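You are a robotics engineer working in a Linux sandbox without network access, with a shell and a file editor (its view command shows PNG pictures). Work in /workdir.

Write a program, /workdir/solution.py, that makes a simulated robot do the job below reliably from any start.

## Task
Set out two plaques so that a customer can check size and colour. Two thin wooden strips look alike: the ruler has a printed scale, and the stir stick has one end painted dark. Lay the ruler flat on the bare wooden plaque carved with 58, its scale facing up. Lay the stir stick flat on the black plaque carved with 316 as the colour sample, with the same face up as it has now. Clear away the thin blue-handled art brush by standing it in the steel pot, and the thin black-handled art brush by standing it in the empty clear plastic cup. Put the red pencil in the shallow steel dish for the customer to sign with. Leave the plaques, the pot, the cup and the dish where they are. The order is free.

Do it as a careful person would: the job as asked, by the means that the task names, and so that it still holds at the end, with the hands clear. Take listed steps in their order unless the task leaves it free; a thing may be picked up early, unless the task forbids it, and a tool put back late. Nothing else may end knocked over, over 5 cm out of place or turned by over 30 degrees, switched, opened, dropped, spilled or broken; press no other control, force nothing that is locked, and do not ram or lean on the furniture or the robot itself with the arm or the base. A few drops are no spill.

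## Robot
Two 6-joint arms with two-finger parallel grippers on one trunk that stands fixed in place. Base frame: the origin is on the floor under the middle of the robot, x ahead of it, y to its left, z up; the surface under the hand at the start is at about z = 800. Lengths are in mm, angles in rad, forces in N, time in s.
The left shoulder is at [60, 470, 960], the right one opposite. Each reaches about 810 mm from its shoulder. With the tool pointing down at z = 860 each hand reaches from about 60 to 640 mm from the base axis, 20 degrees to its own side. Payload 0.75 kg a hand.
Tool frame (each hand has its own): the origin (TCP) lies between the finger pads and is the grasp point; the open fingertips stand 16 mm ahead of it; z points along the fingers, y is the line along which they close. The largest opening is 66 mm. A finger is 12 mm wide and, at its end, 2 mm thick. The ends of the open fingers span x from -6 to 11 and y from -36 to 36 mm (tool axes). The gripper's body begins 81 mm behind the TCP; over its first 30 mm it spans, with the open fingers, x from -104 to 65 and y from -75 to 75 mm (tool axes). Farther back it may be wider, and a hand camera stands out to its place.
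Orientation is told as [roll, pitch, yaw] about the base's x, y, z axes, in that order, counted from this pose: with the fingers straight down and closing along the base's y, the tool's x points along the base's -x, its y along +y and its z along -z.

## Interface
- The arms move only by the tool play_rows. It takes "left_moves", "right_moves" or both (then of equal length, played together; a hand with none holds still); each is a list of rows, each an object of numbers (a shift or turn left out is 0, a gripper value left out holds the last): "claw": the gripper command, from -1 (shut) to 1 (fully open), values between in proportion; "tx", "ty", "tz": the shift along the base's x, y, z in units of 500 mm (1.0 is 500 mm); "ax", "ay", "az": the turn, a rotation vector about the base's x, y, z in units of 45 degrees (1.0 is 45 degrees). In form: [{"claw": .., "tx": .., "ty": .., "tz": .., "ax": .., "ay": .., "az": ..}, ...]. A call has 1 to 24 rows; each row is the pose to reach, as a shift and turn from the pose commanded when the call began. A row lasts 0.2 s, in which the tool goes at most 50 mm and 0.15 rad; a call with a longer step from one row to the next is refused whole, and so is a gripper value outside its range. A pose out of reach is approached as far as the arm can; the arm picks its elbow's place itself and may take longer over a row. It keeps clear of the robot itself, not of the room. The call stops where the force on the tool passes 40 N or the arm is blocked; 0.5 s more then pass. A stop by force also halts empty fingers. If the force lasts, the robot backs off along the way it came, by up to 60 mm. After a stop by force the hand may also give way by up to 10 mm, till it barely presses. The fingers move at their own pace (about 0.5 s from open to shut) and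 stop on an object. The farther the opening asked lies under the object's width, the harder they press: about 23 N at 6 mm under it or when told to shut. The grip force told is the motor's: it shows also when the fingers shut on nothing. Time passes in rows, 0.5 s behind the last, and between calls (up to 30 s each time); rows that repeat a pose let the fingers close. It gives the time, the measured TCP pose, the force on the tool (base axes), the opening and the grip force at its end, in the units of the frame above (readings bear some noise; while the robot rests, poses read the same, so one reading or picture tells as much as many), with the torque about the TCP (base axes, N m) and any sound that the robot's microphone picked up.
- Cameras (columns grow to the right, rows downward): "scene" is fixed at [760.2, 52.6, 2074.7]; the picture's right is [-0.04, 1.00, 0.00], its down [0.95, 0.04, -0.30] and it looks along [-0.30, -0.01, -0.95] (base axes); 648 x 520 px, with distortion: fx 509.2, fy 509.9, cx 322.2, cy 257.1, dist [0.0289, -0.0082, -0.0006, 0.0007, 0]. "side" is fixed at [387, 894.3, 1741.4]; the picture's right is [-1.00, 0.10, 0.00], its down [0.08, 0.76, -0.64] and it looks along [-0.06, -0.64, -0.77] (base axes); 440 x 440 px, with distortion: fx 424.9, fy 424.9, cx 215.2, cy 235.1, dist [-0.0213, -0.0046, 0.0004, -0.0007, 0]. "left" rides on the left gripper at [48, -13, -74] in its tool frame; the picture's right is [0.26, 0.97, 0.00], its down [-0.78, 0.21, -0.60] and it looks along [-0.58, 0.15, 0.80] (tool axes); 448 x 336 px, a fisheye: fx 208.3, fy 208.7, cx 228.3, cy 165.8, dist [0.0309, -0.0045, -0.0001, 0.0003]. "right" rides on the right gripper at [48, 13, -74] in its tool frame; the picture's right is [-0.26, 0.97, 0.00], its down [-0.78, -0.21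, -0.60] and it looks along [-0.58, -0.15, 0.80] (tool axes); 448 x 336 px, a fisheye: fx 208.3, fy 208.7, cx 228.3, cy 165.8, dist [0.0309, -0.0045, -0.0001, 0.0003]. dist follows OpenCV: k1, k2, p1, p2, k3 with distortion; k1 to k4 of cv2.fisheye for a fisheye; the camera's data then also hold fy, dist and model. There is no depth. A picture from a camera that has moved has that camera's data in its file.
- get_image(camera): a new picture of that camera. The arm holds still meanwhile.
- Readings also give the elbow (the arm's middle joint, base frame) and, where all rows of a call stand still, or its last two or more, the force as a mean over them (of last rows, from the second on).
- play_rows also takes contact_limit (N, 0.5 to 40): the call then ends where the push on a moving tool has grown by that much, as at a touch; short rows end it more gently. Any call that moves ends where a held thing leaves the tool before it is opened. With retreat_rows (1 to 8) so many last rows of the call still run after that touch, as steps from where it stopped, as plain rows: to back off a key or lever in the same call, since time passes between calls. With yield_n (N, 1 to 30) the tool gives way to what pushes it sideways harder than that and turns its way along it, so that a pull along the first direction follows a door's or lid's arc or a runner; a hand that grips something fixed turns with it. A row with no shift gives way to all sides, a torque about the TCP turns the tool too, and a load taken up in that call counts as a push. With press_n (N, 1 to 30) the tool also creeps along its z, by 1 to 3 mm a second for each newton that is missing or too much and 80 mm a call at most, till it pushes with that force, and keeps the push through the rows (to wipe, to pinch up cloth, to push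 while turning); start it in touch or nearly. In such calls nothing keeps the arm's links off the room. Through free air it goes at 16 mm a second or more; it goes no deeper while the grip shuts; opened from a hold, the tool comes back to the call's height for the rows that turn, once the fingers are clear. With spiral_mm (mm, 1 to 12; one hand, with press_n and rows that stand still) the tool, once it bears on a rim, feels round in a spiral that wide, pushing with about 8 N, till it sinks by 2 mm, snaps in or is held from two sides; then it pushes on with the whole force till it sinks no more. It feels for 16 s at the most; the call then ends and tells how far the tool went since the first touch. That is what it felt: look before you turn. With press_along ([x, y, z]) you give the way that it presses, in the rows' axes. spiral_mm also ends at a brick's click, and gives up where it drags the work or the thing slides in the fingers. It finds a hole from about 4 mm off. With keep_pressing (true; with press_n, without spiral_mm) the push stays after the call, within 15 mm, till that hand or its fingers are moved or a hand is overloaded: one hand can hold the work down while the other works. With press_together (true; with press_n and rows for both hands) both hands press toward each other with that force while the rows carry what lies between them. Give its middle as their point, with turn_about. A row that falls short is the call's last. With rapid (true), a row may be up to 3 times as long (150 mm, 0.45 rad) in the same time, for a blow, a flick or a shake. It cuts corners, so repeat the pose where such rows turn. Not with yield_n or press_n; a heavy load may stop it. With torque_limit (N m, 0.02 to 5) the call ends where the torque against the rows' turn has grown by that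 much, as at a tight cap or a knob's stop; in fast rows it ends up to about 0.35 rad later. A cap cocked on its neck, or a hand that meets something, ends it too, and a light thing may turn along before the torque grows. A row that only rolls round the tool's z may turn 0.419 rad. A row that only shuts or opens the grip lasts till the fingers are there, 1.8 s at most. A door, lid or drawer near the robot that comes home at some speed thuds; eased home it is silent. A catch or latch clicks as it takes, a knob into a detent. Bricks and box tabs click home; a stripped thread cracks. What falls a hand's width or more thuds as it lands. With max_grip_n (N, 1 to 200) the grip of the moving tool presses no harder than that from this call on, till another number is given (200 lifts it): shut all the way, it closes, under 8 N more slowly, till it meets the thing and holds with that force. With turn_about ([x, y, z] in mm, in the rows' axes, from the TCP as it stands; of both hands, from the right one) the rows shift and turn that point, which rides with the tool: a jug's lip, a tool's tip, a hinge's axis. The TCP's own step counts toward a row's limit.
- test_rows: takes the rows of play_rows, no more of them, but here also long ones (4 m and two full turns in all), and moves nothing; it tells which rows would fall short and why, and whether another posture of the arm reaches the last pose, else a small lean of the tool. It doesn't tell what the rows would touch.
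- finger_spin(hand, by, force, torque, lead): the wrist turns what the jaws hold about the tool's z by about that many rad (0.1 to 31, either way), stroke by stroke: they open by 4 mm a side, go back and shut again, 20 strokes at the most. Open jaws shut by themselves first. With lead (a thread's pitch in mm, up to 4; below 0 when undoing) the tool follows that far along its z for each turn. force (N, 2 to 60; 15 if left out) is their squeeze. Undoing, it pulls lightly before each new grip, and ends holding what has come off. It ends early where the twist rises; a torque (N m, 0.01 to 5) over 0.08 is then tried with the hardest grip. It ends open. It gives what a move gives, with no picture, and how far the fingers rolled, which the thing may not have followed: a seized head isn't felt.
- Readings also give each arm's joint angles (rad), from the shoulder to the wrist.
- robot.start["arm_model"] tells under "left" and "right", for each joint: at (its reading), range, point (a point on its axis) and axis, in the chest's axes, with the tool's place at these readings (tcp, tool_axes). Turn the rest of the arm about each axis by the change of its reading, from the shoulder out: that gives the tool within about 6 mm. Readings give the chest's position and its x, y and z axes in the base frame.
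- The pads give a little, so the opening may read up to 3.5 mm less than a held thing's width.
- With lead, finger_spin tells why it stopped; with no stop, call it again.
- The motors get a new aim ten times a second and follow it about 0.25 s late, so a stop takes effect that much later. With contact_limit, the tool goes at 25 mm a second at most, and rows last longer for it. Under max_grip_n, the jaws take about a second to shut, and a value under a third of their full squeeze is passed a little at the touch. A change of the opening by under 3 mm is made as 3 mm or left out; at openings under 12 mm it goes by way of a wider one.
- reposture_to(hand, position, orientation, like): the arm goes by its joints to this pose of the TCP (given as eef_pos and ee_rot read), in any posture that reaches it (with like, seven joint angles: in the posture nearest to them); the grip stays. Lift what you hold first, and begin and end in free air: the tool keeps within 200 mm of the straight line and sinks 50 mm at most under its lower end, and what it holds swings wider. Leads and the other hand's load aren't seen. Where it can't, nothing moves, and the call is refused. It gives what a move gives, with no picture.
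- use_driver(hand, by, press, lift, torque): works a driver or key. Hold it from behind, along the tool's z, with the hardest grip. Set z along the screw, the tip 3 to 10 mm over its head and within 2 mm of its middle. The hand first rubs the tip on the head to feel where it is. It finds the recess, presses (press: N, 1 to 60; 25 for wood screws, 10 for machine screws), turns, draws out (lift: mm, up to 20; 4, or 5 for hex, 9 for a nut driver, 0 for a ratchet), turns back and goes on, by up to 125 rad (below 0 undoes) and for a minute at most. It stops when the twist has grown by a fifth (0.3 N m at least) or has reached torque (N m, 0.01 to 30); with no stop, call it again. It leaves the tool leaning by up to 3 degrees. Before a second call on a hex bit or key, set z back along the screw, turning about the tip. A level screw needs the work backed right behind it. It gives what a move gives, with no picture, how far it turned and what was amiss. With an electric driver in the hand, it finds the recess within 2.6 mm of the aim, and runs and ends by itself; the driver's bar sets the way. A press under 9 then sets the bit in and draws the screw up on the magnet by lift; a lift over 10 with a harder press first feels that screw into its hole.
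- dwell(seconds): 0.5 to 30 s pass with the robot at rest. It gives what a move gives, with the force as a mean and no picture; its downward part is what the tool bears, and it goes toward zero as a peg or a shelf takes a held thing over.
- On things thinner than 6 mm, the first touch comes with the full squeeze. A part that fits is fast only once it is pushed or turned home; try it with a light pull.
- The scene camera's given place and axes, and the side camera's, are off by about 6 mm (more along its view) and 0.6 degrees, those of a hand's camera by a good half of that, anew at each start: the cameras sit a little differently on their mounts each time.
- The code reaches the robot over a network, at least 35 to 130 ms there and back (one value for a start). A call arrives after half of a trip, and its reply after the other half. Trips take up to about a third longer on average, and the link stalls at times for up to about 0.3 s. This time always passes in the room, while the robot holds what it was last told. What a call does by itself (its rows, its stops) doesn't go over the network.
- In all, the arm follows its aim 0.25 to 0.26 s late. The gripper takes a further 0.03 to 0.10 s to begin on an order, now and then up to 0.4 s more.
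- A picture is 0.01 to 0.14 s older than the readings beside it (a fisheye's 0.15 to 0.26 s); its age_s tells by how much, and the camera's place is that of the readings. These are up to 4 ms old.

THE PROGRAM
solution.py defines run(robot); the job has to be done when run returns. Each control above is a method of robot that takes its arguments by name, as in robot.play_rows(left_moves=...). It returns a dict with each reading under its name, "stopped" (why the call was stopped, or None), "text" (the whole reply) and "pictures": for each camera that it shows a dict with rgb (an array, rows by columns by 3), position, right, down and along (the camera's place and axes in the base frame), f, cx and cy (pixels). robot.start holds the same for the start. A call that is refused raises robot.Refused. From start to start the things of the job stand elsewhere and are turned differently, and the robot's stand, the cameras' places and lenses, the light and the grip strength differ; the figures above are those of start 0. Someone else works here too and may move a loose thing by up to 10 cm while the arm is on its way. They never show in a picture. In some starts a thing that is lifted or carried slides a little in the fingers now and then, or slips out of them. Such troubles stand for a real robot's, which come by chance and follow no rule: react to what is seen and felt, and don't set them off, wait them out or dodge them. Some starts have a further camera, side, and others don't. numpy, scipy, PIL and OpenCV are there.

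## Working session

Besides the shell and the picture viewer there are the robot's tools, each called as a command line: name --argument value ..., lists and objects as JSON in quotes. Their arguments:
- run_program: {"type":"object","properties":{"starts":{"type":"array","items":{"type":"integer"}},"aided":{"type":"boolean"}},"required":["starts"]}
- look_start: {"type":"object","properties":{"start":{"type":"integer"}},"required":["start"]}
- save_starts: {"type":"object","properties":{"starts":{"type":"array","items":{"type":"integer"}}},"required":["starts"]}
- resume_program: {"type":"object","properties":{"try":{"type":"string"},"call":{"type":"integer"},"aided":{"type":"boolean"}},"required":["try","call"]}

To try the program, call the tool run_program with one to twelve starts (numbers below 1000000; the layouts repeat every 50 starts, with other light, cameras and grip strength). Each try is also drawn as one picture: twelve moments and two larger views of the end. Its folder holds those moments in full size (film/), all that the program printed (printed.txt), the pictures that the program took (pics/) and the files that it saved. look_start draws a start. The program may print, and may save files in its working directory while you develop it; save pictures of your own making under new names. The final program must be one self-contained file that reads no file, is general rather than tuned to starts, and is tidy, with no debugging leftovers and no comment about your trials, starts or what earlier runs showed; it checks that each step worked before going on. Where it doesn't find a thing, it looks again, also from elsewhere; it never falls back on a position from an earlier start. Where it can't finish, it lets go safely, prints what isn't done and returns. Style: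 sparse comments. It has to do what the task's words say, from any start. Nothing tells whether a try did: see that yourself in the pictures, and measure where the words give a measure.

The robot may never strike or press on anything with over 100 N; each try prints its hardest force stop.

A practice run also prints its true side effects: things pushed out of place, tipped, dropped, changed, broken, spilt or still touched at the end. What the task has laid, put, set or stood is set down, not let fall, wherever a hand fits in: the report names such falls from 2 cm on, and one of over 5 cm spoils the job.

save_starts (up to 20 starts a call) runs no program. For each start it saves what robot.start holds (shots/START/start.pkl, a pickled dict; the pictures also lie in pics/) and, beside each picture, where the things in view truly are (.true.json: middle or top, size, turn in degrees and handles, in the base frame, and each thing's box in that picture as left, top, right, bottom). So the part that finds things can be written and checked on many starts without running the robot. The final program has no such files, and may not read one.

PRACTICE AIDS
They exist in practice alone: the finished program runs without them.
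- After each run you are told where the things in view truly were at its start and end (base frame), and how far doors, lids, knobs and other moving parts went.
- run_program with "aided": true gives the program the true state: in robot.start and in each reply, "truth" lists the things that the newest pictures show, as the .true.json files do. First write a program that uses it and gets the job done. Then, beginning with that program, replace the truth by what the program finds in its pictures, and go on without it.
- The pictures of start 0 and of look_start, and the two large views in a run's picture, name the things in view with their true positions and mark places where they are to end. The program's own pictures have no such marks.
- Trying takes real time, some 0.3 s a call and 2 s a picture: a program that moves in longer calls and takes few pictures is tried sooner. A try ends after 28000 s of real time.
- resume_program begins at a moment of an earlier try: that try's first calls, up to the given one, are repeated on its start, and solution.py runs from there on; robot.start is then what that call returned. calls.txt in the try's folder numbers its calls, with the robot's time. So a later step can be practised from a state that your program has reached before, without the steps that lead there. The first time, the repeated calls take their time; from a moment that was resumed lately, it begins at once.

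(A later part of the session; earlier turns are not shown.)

```bash
cd /workdir; sed -n 1066,1400p solution.py
```

```text
class Setback(Exception):
    """A step did not work out, so the table has to be looked over again."""


@dataclasses.dataclass
class Plan:
    """grasp: the tool in the thing's frame; goal: the thing in the target's frame; entry: from there to the way in."""

    cost: float
    hand: str
    thing: Thing
    target: Thing
    grasp: Pose
    goal: Pose = None
    entry: np.ndarray = None
    means: str = "carry"


def jaw_gap(thing):
    return thing.width + (16 if isinstance(thing, Slab) else 19)


def is_deep(target):
    return isinstance(target, Vessel) and target.height > target.rim


def table_spot(pose):
    spot = Thing("table")
    spot.pose = pose
    return spot


@contextlib.contextmanager
def supposing(thing, pose):
    start, thing.pose = thing.pose, pose
    try:
        yield
    finally:
        thing.pose = start


def cheapest(plans):
    return min(filter(None, plans), key=lambda plan: plan.cost, default=None)


def grasp_at(spot, pitch, turn):
    """The tool in a thing's frame, with the fingertips on the ground."""
    R = rot_z(turn) @ rot_y(pitch) @ DOWN
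    return Pose(vectors(spot, 0, 4.9 * np.abs(np.sin(pitch))) - R @ FINGERTIP, R)


def lowest_tip(tools, opening):
    """The height of the lowest corner of the fingertips."""
    return tools.place(FINGERTIP + combinations((-4.9, 4.9), (-opening / 2, opening / 2), [0]).T)[..., 2].min(-1)


def grasps(thing, target):
    """The ways to grasp a thing, and what each costs."""
    pitches = np.radians([-30, -20, -10, 0, 10, 20, 30])
    if isinstance(thing, Slab):
        spot, pitch, turn = combinations(np.arange(-120, 121, 15), pitches * 0.75, (0, np.pi))
        cost = (spot / 25) ** 2 + (pitch / 0.1) ** 2
    elif is_deep(target):
        spot, pitch, turn = combinations((5, 15, 25, 35, 47), pitches, (0, np.pi))
        cost = ((spot - 15) / 8) ** 2 + (pitch / 0.3) ** 2 + 4 * (turn == 0)
    else:
        spot, pitch, turn = combinations(np.arange(-50, 51, 12.5), pitches, (0, np.pi))
        cost = ((spot + 15 * np.cos(turn)) / 22) ** 2 + (pitch / 0.25) ** 2
    return grasp_at(spot, pitch, turn), cost


def somersault(strip, grasp):
    """Tool poses in a strip's frame: three raise it by one end till it hangs, the rest lay it on its other face."""
    spot, half = grasp.place(FINGERTIP)[0], strip.length / 2
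    radius, angles = abs(spot) + half, np.linspace(0.35, np.pi / 2, 10)
    x = np.r_[abs(spot) - 20, abs(spot) - 70, [40] * 7, half - radius * np.sin(angles)]
    z = np.r_[120, 220, [radius + 18] * 7, radius * np.cos(angles) + 3]
    swing = np.r_[0, 0, np.linspace(0, 0.9, 7), 0.9 - 0.7 * ramp(angles, 1, np.pi / 2)]
    R = rot_y(-np.sign(spot) * swing) @ grasp.R
    return Pose(vectors(np.sign(spot) * x, 0, z) - R @ FINGERTIP, R)


def goals(thing, target):
    """Poses in the target's frame at which to let the thing go, the ways in and what each costs."""
    if isinstance(target, Slab):
        tilts = np.radians(np.arange(-21, 22, 7))
        along, across, tilt, turn = combinations((-20, 0, 20), np.arange(-30, 31, 10), tilts, (0, np.pi))
        height = target.height + 2.5 + (thing.width / 2 + 7) * np.abs(np.sin(tilt))
        poses = Pose(vectors(along, across, height), rot_x(tilt) @ rot_z(turn))
        return poses, vectors(0 * along, 0, 35), (along / 25) ** 2 + (across / 16) ** 2 + (tilt / 0.2) ** 2
    if not isinstance(target, Vessel):
        return Pose([[0, 0, 2]], np.eye(3)), vectors(0, 0, [35]), np.zeros(1)
    headings = np.linspace(0, 2 * np.pi, 24, endpoint=False)
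    if is_deep(target):
        heading, turn = combinations(headings, [0])
        foot, depth = np.array([13 - target.foot, 0, 12]), target.height - 12
        slope = np.arctan2(depth, target.foot + target.rim - 30)
        entry = rot_z(heading) @ np.array([-0.7 * foot[0], 0, depth + 30])
    else:
        heading, turn = combinations(headings, (0, np.pi))
        foot = np.array([22 - target.foot, 0, 12])
        slope = np.arctan2(target.height - 3, target.foot + target.rim - 24)
        entry = vectors(0 * heading, 0, target.height + 15)
    leaning = Pose(rot_z(heading) @ foot, rot_z(heading) @ rot_y(-slope))
    return leaning @ Pose(vectors(thing.length / 2, 0 * turn, -thing.height / 2), rot_z(turn)), entry, 0 * heading


def between(start, end, step):
    """Poses along the straight line, without the first."""
    twist = start.twist_to(end)
    count = int(norm(twist[:3]) / step) + 1
    return [start.twisted(twist * share) for share in np.arange(1, count + 1) / count]


def stack(poses):
    return Pose(np.stack([pose.p for pose in poses]), np.stack([pose.R for pose in poses]))


def sweep(hand, stops, shift, turn):
    """Joint angles from stop to stop, in steps that move the tool by no more than shift and turn."""
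    steps = []
    for start, end in zip(stops, stops[1:]):
        tools = tool_at(hand, np.linspace(start, end, 13))
        turns = np.arccos(np.clip((dots(tools.R[1:], tools.R[:-1]).sum(-1) - 1) / 2, -1, 1))
        count = int(12 * max(norm(np.diff(tools.p, axis=0)).max() / shift, turns.max() / turn)) + 1
        steps += list(np.linspace(start, end, count + 1)[1:])
    return np.array(steps)


def raised(hand, tool, height):
    """The pose lifted to that height, drawn in and tilted as far as the arm's reach and joints ask."""
    wrist = tool.p + (height - tool.p[2]) * UP - HAND * tool.R[:, 2] - shoulder(hand)
    excess = max(0, norm(wrist[:2]) - np.sqrt(max(580 ** 2 - wrist[2] ** 2, 0)))
    joints = joints_for(hand, Pose(np.r_[tool.p[:2] - excess * unit(wrist[:2]), height], tool.R))
    return tool_at(hand, np.minimum(joints, HIGHEST + 0.03))


def crowding(gap):
    return np.where(gap > 2.5, (np.maximum(16 - gap, 0) / 4) ** 2, np.inf)


class Planner:
    def __init__(self, world):
        self.world = world
        self.setbacks = collections.Counter()
        self.rng = np.random.default_rng(0)

    def effort(self, hand, tools):
        return strain(joints_for(hand, tools.shifted(-self.world.footing(hand))))

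    def gaps(self, points, ignore=()):
        """How far each point is from the things, the robot's platform and the arms' feet."""
        x, y, z = np.moveaxis(points, -1, 0)
        radial = np.hypot(x - shoulder("left")[0], np.abs(y) - shoulder("left")[1])
        gaps = np.min([np.hypot(np.maximum(beside, 0), np.maximum(z - top, 0))
                       for beside, top in ((x - 175, 835), (radial - 112, 905), (radial - 65, 990))], 0)
        for thing in self.world.known():
            if thing not in ignore and not isinstance(thing, Border):
                gaps = np.minimum(gaps, thing.distance(points))
        return gaps

    def clearance(self, hand, joints, opening, thing=None, grip=None, touching=None):
        """The narrowest gap in each posture. With touching, the fingertips and load may meet that and the table."""
        middles, radii = arm_balls(hand, joints, opening)
        big = radii > 10
        fine, fine_radii, bulk = middles[..., ~big, :], radii[~big], middles[..., big, :]
        if grip:
            load, load_radii = thing.balls()
            fine = np.concatenate([fine, (tool_at(hand, joints) @ grip).place(load)], -2)
            fine_radii = np.r_[fine_radii, load_radii]
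        fine_gaps = self.gaps(fine, (thing, touching))
        if touching is None:
            fine_gaps = np.minimum(fine_gaps, fine[..., 2] - TABLE)
        idle, idle_radii = self.world.arm(other(hand))
        bulk_gaps = np.minimum.reduce([
            self.gaps(bulk, [thing]), bulk[..., 2] - TABLE,
            (norm(bulk[..., None, :] - idle[idle_radii > 22]) - idle_radii[idle_radii > 22]).min(-1) - 15])
        return np.minimum((fine_gaps - fine_radii).min(-1), (bulk_gaps - radii[big]).min(-1) - 3)

    def bed(self, thing):
        """The plaque on which a thing lies flat, or else the thing itself."""
        plaques = [under for under in self.world.known() if getattr(under, "jagged", 0) and thing.pose.R[2, 2] > 0.995
                   and thing.pose.p[2] > TABLE + under.height - 3 and under.distance(thing.pose.p) < 10]
        return plaques[0] if plaques else thing

    def descent_cost(self, hand, thing, tools, opening):
        steps = tools[:, None].shifted(np.outer([0, 12, 30, 60, HOVER], UP))
        gap = self.clearance(hand, joints_for(hand, steps), opening, thing, touching=self.bed(thing)).min(-1)
        efforts = self.effort(hand, steps)
        possible = np.isfinite(efforts[:, 3]) & (lowest_tip(tools, opening) > TABLE - 2)
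        return crowding(gap) + efforts[:, 0] + np.where(possible, 0, np.inf)

    def delivery_cost(self, hand, thing, target, tool, grip, entry):
        way_in = tool.shifted(np.outer(np.linspace(0, 1, 6), entry))
        way_out = tool.shifted(np.outer([0, -25, -50], tool.R[:, 2]))
        gap = min(self.clearance(hand, joints_for(hand, way_in), thing.width, thing, grip, target).min(),
                  self.clearance(hand, joints_for(hand, way_out), jaw_gap(thing) + 10, thing, touching=target).min())
        return crowding(gap - 4) + 0.5 * self.effort(hand, way_in).max() + 0.1 * self.effort(hand, way_out).max()

    def deliveries(self, hand, thing, target, holds, costs):
        """The cheapest plan that takes one of these grasps on to the target."""
        poses, entries, goal_costs = goals(thing, target)
        tools = (target.pose @ poses)[None] @ holds[:, None]
        swing = np.abs(joints_for(hand, tools) - joints_for(hand, thing.pose @ holds)[:, None])[..., 3:].sum(-1)
        total = costs[:, None] + goal_costs + self.effort(hand, tools) + 0.25 * swing
        best = None
        for index in np.argsort(total, axis=None)[:500]:
            i, j = np.unravel_index(index, total.shape)
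            if total[i, j] >= (best.cost if best else np.inf):
                break
            entry = target.pose.R @ entries[j]
            cost = total[i, j] + self.delivery_cost(hand, thing, target, tools[i, j], holds[i].inverse(), entry)
            if cost < (best.cost if best else np.inf):
                best = Plan(cost, hand, thing, target, holds[i], poses[j], entries[j])
        return best

    def direct(self, thing, target):
        holds, costs = grasps(thing, target)
        costs += self.rng.uniform(0, 3, len(costs)) * max(self.setbacks[thing] - 1, 0)
        plans = []
        for hand in SIDE:
            usable = np.flatnonzero(np.isfinite(self.effort(hand, thing.pose @ holds)))
            if len(usable):
                total = costs[usable] + self.descent_cost(hand, thing, thing.pose @ holds[usable], jaw_gap(thing))
                plans.append(self.deliveries(hand, thing, target, holds[usable], total))
        return cheapest(plans)

    def onward(self, hand, target):
        """The plan for a thing that is already in the hand."""
        holds = stack([self.world.grip(hand).inverse()])
        return self.deliveries(hand, self.world.held[hand], target, holds, np.zeros(1))

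    def free_spots(self, thing, top):
        """Empty places on the table for the thing, each as a target, with the room around it."""
        x, y, yaw = combinations(np.arange(260, 521, 30), np.arange(-560, 561, 30), np.radians(np.arange(0, 360, 30)))
        poses = Pose(vectors(x, y, TABLE), rot_z(yaw))
        points = poses.place(thing.balls()[0][::2])
        room = np.minimum(self.gaps(points, [thing]), top.room(thing)[top.cell(points)]).min(-1)
        return poses[room > 14], room[room > 14]

    def turn_over(self, thing, target):
        """The plan that turns a strip over, end for end, where it lies on the table."""
        plans = []
        for hand, end, turn in itertools.product(SIDE, (-1, 1), (0, np.pi)):
            grasp = grasp_at(end * (thing.length / 2 - 13), 0.2 * end * np.cos(turn), turn)
            tools = thing.pose @ somersault(thing, grasp)
            gap = self.clearance(hand, joints_for(hand, tools), jaw_gap(thing), thing, touching=thing).min()
            swept = thing.pose.place(vectors(end * (thing.length / 2 + np.array([10, 50, 90])), 0, [20, 60, 100]))
            cost = (self.descent_cost(hand, thing, stack([thing.pose @ grasp]), jaw_gap(thing))[0]
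                    + self.effort(hand, tools).max() + crowding(gap - 3)
                    + crowding(self.gaps(swept, [thing]).min() - 15))
            if np.isfinite(cost) and thing.pose.p[2] < TABLE + 1:
                plans.append(Plan(cost, hand, thing, target, grasp, means="turn"))
        return cheapest(plans)

    def next_step(self, thing, target):
        return self.turn_over(thing, target) if thing.overturned else self.direct(thing, target)

    def relay(self, thing, target, top):
        """The first leg of the cheapest way to the target by way of a free spot on the table."""
        poses, room = self.free_spots(thing, top)
        holds, costs = grasps(thing, target)
        nearest = min(SIDE, key=lambda hand: norm(shoulder(hand) - target.pose.p))
        first = min(SIDE, key=lambda hand: norm(shoulder(hand) - thing.pose.p))
        easiest = np.argsort(costs)[:4]
        rough = (self.effort(nearest, poses[:, None] @ holds[easiest]) + costs[easiest]).min(-1)
        rough += (np.maximum(norm(poses.p - shoulder(first)) - 540, 0) / 25) ** 2 + (np.maximum(50 - room, 0) / 12) ** 2
        rough += thing.overturned * (np.maximum(norm(poses.p - shoulder(nearest)) - 420, 0) / 20) ** 2
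        best = None
        for index in np.argsort(rough + norm(poses.p - thing.pose.p) / 300)[:25]:
            leg = self.direct(thing, table_spot(poses[index]))
            with supposing(thing, poses[index]):
                rest = leg and self.next_step(thing, target)
            if rest:
                leg.cost += rest.cost + (max(50 - room[index], 0) / 12) ** 2 + 10
                best = cheapest([best, leg])
                if best.cost < 20:
                    break
        return best

    def drag(self, thing, target):
        """The plan that pulls a strip clear with the shut fingertips, where there is no room to grip it."""
        start, plans = Pose([*thing.pose.p[:2], TABLE], rot_z(thing.pose.yaw)), []
        turn, pitch = combinations((0, np.pi), (-0.2, 0, 0.2))
        R = start.R @ rot_z(turn) @ rot_y(pitch) @ DOWN
        tools = Pose(thing.pose.place(thing.height * UP) - R @ FINGERTIP, R)
        costs = {hand: self.descent_cost(hand, thing, tools, 0) + (pitch / 0.1) ** 2 for hand in SIDE}
        hand = min(SIDE, key=lambda hand: costs[hand].min())
        for x, y in combinations((-45, 0, 45), (-40, -22, 0, 22, 40)).T:
            end = start @ Pose([x, y, 0], np.eye(3))
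            gaps = self.gaps(stack([start] + between(start, end, 10)).place(thing.balls()[0]), [thing]).min(-1)
            with supposing(thing, end):
                rest = min(gaps) > min(gaps[0] - 1, 4) and end.p[0] > 265 and self.direct(thing, target)
            if rest and np.isfinite(costs[hand].min()):
                press = thing.pose.inverse() @ tools[costs[hand].argmin()]
                cost = costs[hand].min() + rest.cost + np.hypot(x, y) / 15 + 25
                plans.append(Plan(cost, hand, thing, target, press, end, end.p - start.p, "drag"))
        return cheapest(plans)

    def plan(self, thing, target, top):
        plan = self.next_step(thing, target)
        if not plan or plan.cost > 14:
            plan = cheapest([plan, self.relay(thing, target, top)])
        if not plan and isinstance(thing, Slab) and not self.direct(thing, target):
            plan = self.drag(thing, target)
        return plan

    def route(self, hand, end, opening):
        """Tool poses that lead to the end through free air, as low as is safe."""
        world = self.world
        start, thing = world.tool(hand), world.held[hand]
        best, lowest = None, np.inf
        for rise in (None, 0, 25, 55, 90, 130, 180, 240, 300):
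            stops = [end]
            if rise is not None:
                up, over = (raised(hand, pose, max(start.p[2], end.p[2]) + rise) for pose in (start, end))
                stops = between(start, up, 40) + [over] + between(over, end, 40)
            joints = sweep(hand, joints_for(hand, stack([start] + stops)), 14, 0.08)
            gaps = self.clearance(hand, joints, opening, thing, thing and world.grip(hand))
            cost = ((np.maximum(28 - gaps, 0) / 10) ** 4).sum() / 4 + (rise or 0) / 25 + 0.3 * (rise is not None)
            if cost < lowest and gaps.min() > min(3, gaps[0] - 2, gaps[-1] - 2) and joints[:, 4].min() > 0.15:
                best, lowest = stops, cost
        if best is None:
            raise Setback("no free way")
        return best


# ---------------------------------------------------------------- moving an arm

LIGHT_PUSH, BARE_TOUCH = 4, 1
ROW_UNITS = np.repeat([500, np.pi / 4], 3)


def read_pose(reply, hand):
```

```bash
cd /workdir; sed -n 1401,1830p solution.py
```

```text
    return Pose(reply[f"{hand}_eef_pos"], Rotation.from_euler("xyz", reply[f"{hand}_ee_rot"]).as_matrix() @ DOWN)


class Arm:
    """Takes the tool to true poses, making up for the joints' offsets, sag and friction."""

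    def __init__(self, robot, world, hand):
        self.robot, self.world, self.hand = robot, world, hand
        self.way = np.zeros(6)
        self.read(robot.start)

    def read(self, reply):
        self.squeezing = reply[f"{self.hand}_grip_force"] > 5
        self.world.openings[self.hand] = reply[f"{self.hand}_opening"]
        self.world.moved(self.hand, read_pose(reply, self.hand))

    @property
    def tool(self):
        return self.world.tool(self.hand)

    @property
    def opening(self):
        return self.world.openings[self.hand]

    def command_for(self, joints):
        """Each joint trails its command the way it last went, and the shoulder gives under the arm's weight."""
        load = norm((skeleton(self.hand, joints)[1] - shoulder(self.hand))[:2]) / 400
        friction = np.array([0.16, 0.35 + 0.65 * load, 0.36, 0.13, 0.16, 0.16])
        return joints + np.radians(self.way * friction - [0, 1.4 * load, 0, 0, 0, 0])

    def play(self, commands, opening=None, push=0, **options):
        """Plays joint angles as rows; the first stands for the pose commanded so far."""
        if push:
            options.update(press_n=push, press_along=[0, 0, -1])
        tools = tool_at(self.hand, np.array(commands))
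        for first in range(0, len(commands) - 1, 24):
            twists = [tools[first].twist_to(tool) / ROW_UNITS for tool in tools[first + 1:first + 25]]
            rows = [dict(zip(("tx", "ty", "tz", "ax", "ay", "az"), twist.tolist())) for twist in twists]
            if opening is not None:
                rows[0]["claw"] = float(np.clip(opening / 33 - 1, -1, 1))
            try:
                reply = self.robot.play_rows(**{f"{self.hand}_moves": rows}, **options)
            except self.robot.Refused as refusal:
                raise Setback(f"the {self.hand} arm refused a move: {refusal}") from refusal
            self.read(reply)
            stopped = reply["stopped"] or ("a pose was out of reach" if "out of reach" in reply["text"] else "")
            thing = self.world.held[self.hand]
            if thing and (self.opening < 0.45 * thing.width or "left the tool" in stopped):
                self.world.held[self.hand] = None
                raise Setback(f"the {thing.name} slipped out of the fingers")
            if stopped:
                raise Setback(f"the {self.hand} arm did not finish a move ({stopped})")

    def follow(self, poses, step=20, opening=None, push=0):
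        joints = self.world.joints(self.hand)
        stops = [self.command_for(joints)]
        for pose in poses:
            aim = np.clip(self.world.reading_for(self.hand, pose), *JOINT_ENDS)
            self.way = np.where(np.abs(aim - joints) > 0.003, np.sign(aim - joints), self.way)
            stops.append(self.command_for(aim))
            joints = aim
        self.play([stops[0], *sweep(self.hand, stops, step, step / 330), stops[-1]], opening, push)

    def stay(self, rows, opening=None, push=0, **options):
        self.play([self.world.joints(self.hand)] * (rows + 1), opening, push, **options)

    def slide(self, pose, step=20):
        self.follow(between(self.tool, pose, 30), step)

    def is_at(self, pose, tolerance):
        twist = self.tool.twist_to(pose)
        return (norm(twist[:2]) < tolerance and abs(twist[2]) < 1.5 * tolerance and norm(twist[3:]) < tolerance / 110)

    def settle(self, pose, tolerance, tries=5):
        for _ in range(tries):
            if not self.is_at(pose, tolerance):
                self.slide(pose)

    def touch(self, pose):
        """Goes down to the pose and feels on until the fingertips bear lightly."""
        self.follow([pose.shifted(1.5 * UP)], step=6)
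        for _ in range(4):
            before = self.tool.p[2]
            self.stay(4, push=LIGHT_PUSH)
            if before - self.tool.p[2] < 1:
                break

    def set_opening(self, opening, push=0):
        self.stay(3, opening, push)

    def grip(self):
        """Shuts the jaws; the fingertips may catch on the table on the way, which halts them."""
        for _ in range(3):
            with contextlib.suppress(Setback):
                return self.set_opening(0, BARE_TOUCH)
        raise Setback(f"the {self.hand} fingers do not shut")

    @contextlib.contextmanager
    def loose_grip(self):
        """Holds so lightly that the load pivots between the fingertips under its own weight."""
        try:
            self.stay(3, 0, max_grip_n=1.5)
            yield
        finally:
            self.stay(5, 0, max_grip_n=200)


# ---------------------------------------------------------------- the job

TARGETS = {"ruler": "bare plaque", "stir stick": "black plaque", "pencil": "dish",
           "blue brush": "pot", "black brush": "cup"}
LOOKOUTS = [(hand, Pose([x, -y * SIDE[hand], 1090], DOWN)) for x, y in ((280, 400), (330, 150)) for hand in SIDE]
MOST_SETBACKS, MOST_ROUNDS = 9, 50


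class Job:
    def __init__(self, robot):
        self.robot = robot
        views = {hand: View(robot.start["pictures"][hand]) for hand in SIDE}
        self.world = World({hand: read_pose(robot.start, hand).inverse() @ view.pose for hand, view in views.items()})
        self.things = self.world.things
        self.targets = {self.things[name]: self.things[target] for name, target in TARGETS.items()}
        self.arms = {hand: Arm(robot, self.world, hand) for hand in SIDE}
        self.planner = Planner(self.world)
        self.top = None
        self.records, self.taken_at = {}, {}
        self.practised, self.in_place, self.handled, self.sought = set(), set(), set(), set()
        for hand, view in views.items():
            self.world.align(hand, view)

    # ------------------------------------------------------------ looking

    def picture(self, camera):
        view = View(self.robot.get_image(camera=camera)["pictures"][camera])
        if camera in SIDE:
            self.world.moved(camera, view.pose @ self.world.mounts[camera].inverse())
        return view

    def look(self, camera):
        return self.world.look(camera, self.picture(camera))

    def find(self, things, camera, view, top, shown, least=0.35):
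        """Searches a picture for the things and checks their outlines; those that aren't there lose their pose."""
        found = top.long_things([thing for thing in things if not isinstance(thing, Vessel)], shown)
        found.update({thing.name: top.vessel(thing, shown) for thing in things if isinstance(thing, Vessel)})
        for thing in things:
            score, *place = found[thing.name]
            thing.pose, thing.settled = None, False
            if score > least:
                self.world.put(thing, place, self.world.seat(thing, place) if thing in self.handled else FLAT)
        seen = self.world.look(camera, view) if things else None
        for thing in things:
            needed = 0.75 if camera in SIDE else 0.45 if found[thing.name][0] < 0.7 else 0.2
            if seen[thing.name].refutes(needed, 8):
                thing.pose = None

    def remember(self, thing, view):
        """Keeps the last picture from before a thing was handled, and the cells where it has lain since."""
        if thing not in self.handled or thing not in self.records:
            self.records[thing] = view, False
        earlier, footprint = self.records[thing]
        self.records[thing] = earlier, footprint | (thing.distance(self.top.points(TABLE + 3)) < 10)

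    def trace(self, thing, view):
        """Tells from what has changed since a thing's record whether it is in its place now, or where else."""
        target, now, laid, share = self.targets[thing], self.top.view, thing.settled, 0
        earlier, footprint = self.records[thing]
        if target.pose:
            poses = target.pose @ target.resting_poses(thing)
            inner, outer = (now.changes(earlier, poses.place(thing.balls()[0][4:] * [1, width, 1])).mean(-1)
                            for width in (0.6, 1.4))
            share, resting = inner.max(), poses[(inner + outer).argmax()]
        if share < 0.6 or not laid or thing not in self.in_place:
            shown = np.maximum(now.changes(earlier, self.top.points(TABLE + 3)), footprint)
            self.find([thing], "scene", view, self.top, shown, 0.8 if laid and share >= 0.6 else 0.35)
        if share < 0.6 or thing.pose and not thing.settled and not target.holds(thing):
            self.in_place.discard(thing)
            return
        self.in_place.add(thing)
        if laid or isinstance(thing, Rod) or self.planner.setbacks[thing] > 3:
            thing.pose, thing.settled = resting, True
        else:
            # A strip that fell onto its plaque is taken up again and laid down properly.
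            self.world.put(thing, [*resting.p[:2], resting.yaw], Pose(resting.p * UP, np.eye(3)))

    def survey(self):
        """Brings what is known of every thing up to date, with the arms out of the scene camera's way."""
        self.park()
        world, view = self.world, self.picture("scene")
        seen = world.look("scene", view)
        self.top = TopView(world.true_view("scene", view))
        astray = [thing for thing in [*self.targets.values(), *self.targets]
                  if not is_there(seen, thing, 0.7 if thing in self.targets else 0.45)]
        for axis, name in enumerate(("near edge", "side edge")):
            border = None if self.things[name].pose else self.top.border(axis)
            if border:
                world.put(self.things[name], border[0])
                self.things[name].length = border[1]
        self.find([thing for thing in astray if thing not in self.records], "scene", view, self.top, self.top.seen)
        # Rods first, as a strip may have come to rest on one.
        for thing in sorted(astray, key=lambda thing: isinstance(thing, Slab)):
            if thing in self.records:
                self.trace(thing, view)
        for thing in self.targets:
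            if thing.pose and not thing.settled and thing.seat.p[2] < TABLE + 1:
                self.remember(thing, view)
        if set(self.lost()) - self.sought:
            self.look_around()
        self.sought = set(self.lost())

    def lost(self):
        return [thing for thing in [*self.targets.values(), *self.targets] if not thing.pose]

    def find_from(self, hand, view, things):
        """Searches the table below a hand's camera, leaving out what other things cover."""
        top = TopView(self.world.true_view(hand, view))
        points, eye = top.points(TABLE).reshape(-1, 3), top.view.pose.p
        rays = unit(points - eye)
        shown = self.world.sight(hand, top.view)(points) & (rays[:, 2] < -0.55)
        for known in self.world.known():
            if known not in things:
                shown[shown] = np.isinf(known.crossing(eye, rays[shown]))
        self.find(things, hand, view, top, ndimage.binary_erosion(shown.reshape(top.seen.shape), iterations=2), 0.5)

    def look_around(self):
        for hand, lookout in LOOKOUTS:
            if self.lost():
                self.travel(self.arms[hand], lookout, 66)
                view = self.picture(hand)
                self.world.look(hand, view)
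                self.find_from(hand, view, self.lost())
                self.park()

    def confirm(self, hand, thing):
        view = self.picture(hand)
        state = self.world.state()
        if not is_there(self.world.look_at(hand, view, thing), thing, 0.6):
            self.world.restore(state)
            if self.planner.setbacks[thing] and self.arms[hand].tool.p[2] > TABLE + HOVER / 2:
                self.find_from(hand, view, [thing])
            raise Setback(f"the {thing.name} is not where it was")
        return self.world.true_view(hand, view)

    def check_face(self, hand, thing, view):
        if thing.printed and thing.shows_print(view, self.world.sight(hand, view)) == thing.overturned:
            thing.overturned = not thing.overturned
            raise Setback(f"the {thing.name} lies with its scale {'down' if thing.overturned else 'up'}")

    def check_delivery(self, hand, target):
        thing, seen = self.world.held[hand], self.look(hand)
        if target in self.targets.values():
            slid = isinstance(thing, Rod) and seen[thing.name, "ends"].refutes(0.25, 3)
            if slid or seen[thing.name].refutes(0.5, 6) or self.world.swing(hand) > 0.2:
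                raise Setback(f"the {thing.name} has shifted in the fingers")
            if seen[target.name].refutes(0.35, 15) or self.look("scene")[target.name].refutes(0.35, 6):
                raise Setback(f"the {target.name} is not where it was")

    # ------------------------------------------------------------ moving

    def travel(self, arm, pose, opening=None):
        stops = self.planner.route(arm.hand, pose, max(arm.opening, opening or 0))
        arm.follow(stops, 28 if self.world.held[arm.hand] else 42, opening)

    def park(self):
        for hand, arm in self.arms.items():
            if not arm.is_at(PARKED[hand], 30) and not self.world.held[hand]:
                self.travel(arm, PARKED[hand], 66)

    def approach(self, plan, opening):
        """Comes down on a thing step by step, looking at it on the way, until the fingertips touch."""
        arm, thing = self.arms[plan.hand], plan.thing

        def above(height):
            return (thing.pose @ plan.grasp).shifted(height * UP)

        if plan.hand not in self.practised:
            self.travel(arm, raised(plan.hand, above(0), TABLE + 220), jaw_gap(thing))
            self.confirm(plan.hand, thing)
            self.practised.add(plan.hand)
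        self.travel(arm, raised(plan.hand, above(0), above(HOVER).p[2]), opening)
        self.confirm(plan.hand, thing)
        arm.settle(above(35), 4)
        for _ in range(3):
            arm.settle(above(11), 1.3)
            view = self.confirm(plan.hand, thing)
            if arm.is_at(above(11), 2.2):
                break
        self.check_face(plan.hand, thing, view)
        self.handled.add(thing)
        self.in_place.discard(thing)
        arm.touch(above(0))

    def drag(self, plan):
        arm = self.arms[plan.hand]
        self.approach(plan, 0)
        arm.follow(between(arm.tool, arm.tool.shifted(plan.entry), 10), step=4, push=LIGHT_PUSH)
        arm.slide(arm.tool.shifted(45 * UP), 10)

    def pick(self, plan):
        arm, thing = self.arms[plan.hand], plan.thing
        self.approach(plan, jaw_gap(thing))
        arm.grip()
        if not 0.45 * thing.width < arm.opening < thing.width + 4:
            raise Setback(f"the fingers did not get hold of the {thing.name}")
        self.world.loosen(self.planner.bed(thing).name, [6, 6, 0.02])
        self.world.take(plan.hand, thing)
        self.taken_at[plan.hand] = arm.tool
        arm.slide(arm.tool.shifted(35 * UP), 10)
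        self.look(plan.hand)

    def turn_over(self, plan):
        arm, thing = self.arms[plan.hand], plan.thing
        way = list(thing.pose @ somersault(thing, plan.grasp))
        self.pick(plan)
        with arm.loose_grip():
            arm.follow(way[:3])
        arm.follow(way[3:])
        thing.overturned = False
        self.let_go(arm)

    def deliver(self, plan):
        hand, thing, target = plan.hand, plan.thing, plan.target
        arm, world = self.arms[hand], self.world

        def on_way(share):
            return target.pose @ plan.goal.shifted(share * plan.entry) @ world.grip(hand).inverse()

        self.travel(arm, on_way(1))
        self.check_delivery(hand, target)
        if isinstance(target, Vessel):
            arm.settle(on_way(1), 3)
            arm.settle(on_way(0.4), 3)
            self.check_delivery(hand, target)
            arm.settle(on_way(0.12), 2, tries=3)
            arm.settle(on_way(0), 2.5, tries=2)
        else:
            jutting = max(0, TABLE + target.height + 1 - lowest_tip(on_way(0), thing.width))
            arm.settle(on_way(0.4).shifted(jutting * UP), 3)
            arm.settle(on_way(0).shifted(jutting * UP), 1.5, tries=3)
        thing.settled = target in self.targets.values()
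        self.let_go(arm)

    def let_go(self, arm):
        thing, self.world.held[arm.hand] = self.world.held[arm.hand], None
        if not thing.settled:
            place = [*thing.pose.p[:2], thing.pose.yaw]
            self.world.put(thing, place, self.world.seat(thing, place))
        arm.set_opening(thing.width + (11 if isinstance(thing, Slab) else 20))
        arm.slide(arm.tool.shifted(-50 * arm.tool.R[:, 2]), 12)

    def put_back(self):
        """Lays what a hand still holds down where it was taken from, by a high way, as it may dangle."""
        for hand, arm in self.arms.items():
            if self.world.held[hand]:
                place = self.taken_at[hand]
                for pose in (arm.tool, place):
                    self.travel(arm, raised(hand, pose, TABLE + 290))
                self.travel(arm, place.shifted(35 * UP))
                arm.settle(place.shifted(14 * UP), 3)
                arm.settle(place.shifted(2.5 * UP), 1.5, tries=3)
                self.let_go(arm)

    def back_off(self):
        """After a setback: frees the fingers of whatever they have caught, and lifts the hands."""
        for hand, arm in self.arms.items():
            if arm.tool.p[2] < TABLE + 250:
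                if not self.world.held[hand] and arm.opening > 2:
                    arm.set_opening(arm.opening + 10 * arm.squeezing)
                arm.slide(raised(hand, arm.tool, arm.tool.p[2] + 60), 10)

    # ------------------------------------------------------------ deciding

    def next_plan(self):
        planner = self.planner
        waiting = [thing for thing, target in self.targets.items()
                   if thing.pose and target.pose and not thing.settled and planner.setbacks[thing] < MOST_SETBACKS]
        plans = []
        for thing in sorted(waiting, key=lambda thing: planner.setbacks[thing] // 3):
            plans.append(planner.plan(thing, self.targets[thing], self.top))
            if plans[-1] and plans[-1].cost < 22:
                break
        return cheapest(plans)

    def carry(self, plan):
        self.pick(plan)
        onward = self.planner.onward(plan.hand, plan.target)
        if not onward:
            raise Setback(f"the {plan.thing.name} cannot be taken on as it lies in the fingers")
        self.deliver(onward)

    def work(self):
        for _ in range(MOST_ROUNDS):
            plan = None
            try:
                self.put_back()
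                self.survey()
                plan = self.next_plan()
                if not plan:
                    break
                {"carry": self.carry, "drag": self.drag, "turn": self.turn_over}[plan.means](plan)
            except (Setback, np.linalg.LinAlgError) as setback:
                print(f"Trying again: {setback}.")
                self.planner.setbacks[plan and plan.thing] += 1
                with contextlib.suppress(Setback):
                    self.back_off()

    def wind_up(self):
        for step in (self.put_back, self.back_off, self.park):
            with contextlib.suppress(Setback):
                step()


def is_there(seen, thing, share):
    outline, ends = seen[thing.name], seen[thing.name, "ends"]
    return outline.confirms(share - 0.15 * ends.confirms(0.8, 3), 8) and not ends.refutes(0.25, 3)


def run(robot):
    job = Job(robot)
    job.work()
    job.wind_up()
    for thing, target in job.targets.items():
        if thing not in job.in_place or thing.overturned:
            print(f"Not done: the {thing.name} is not in its place at the {target.name}.")
```

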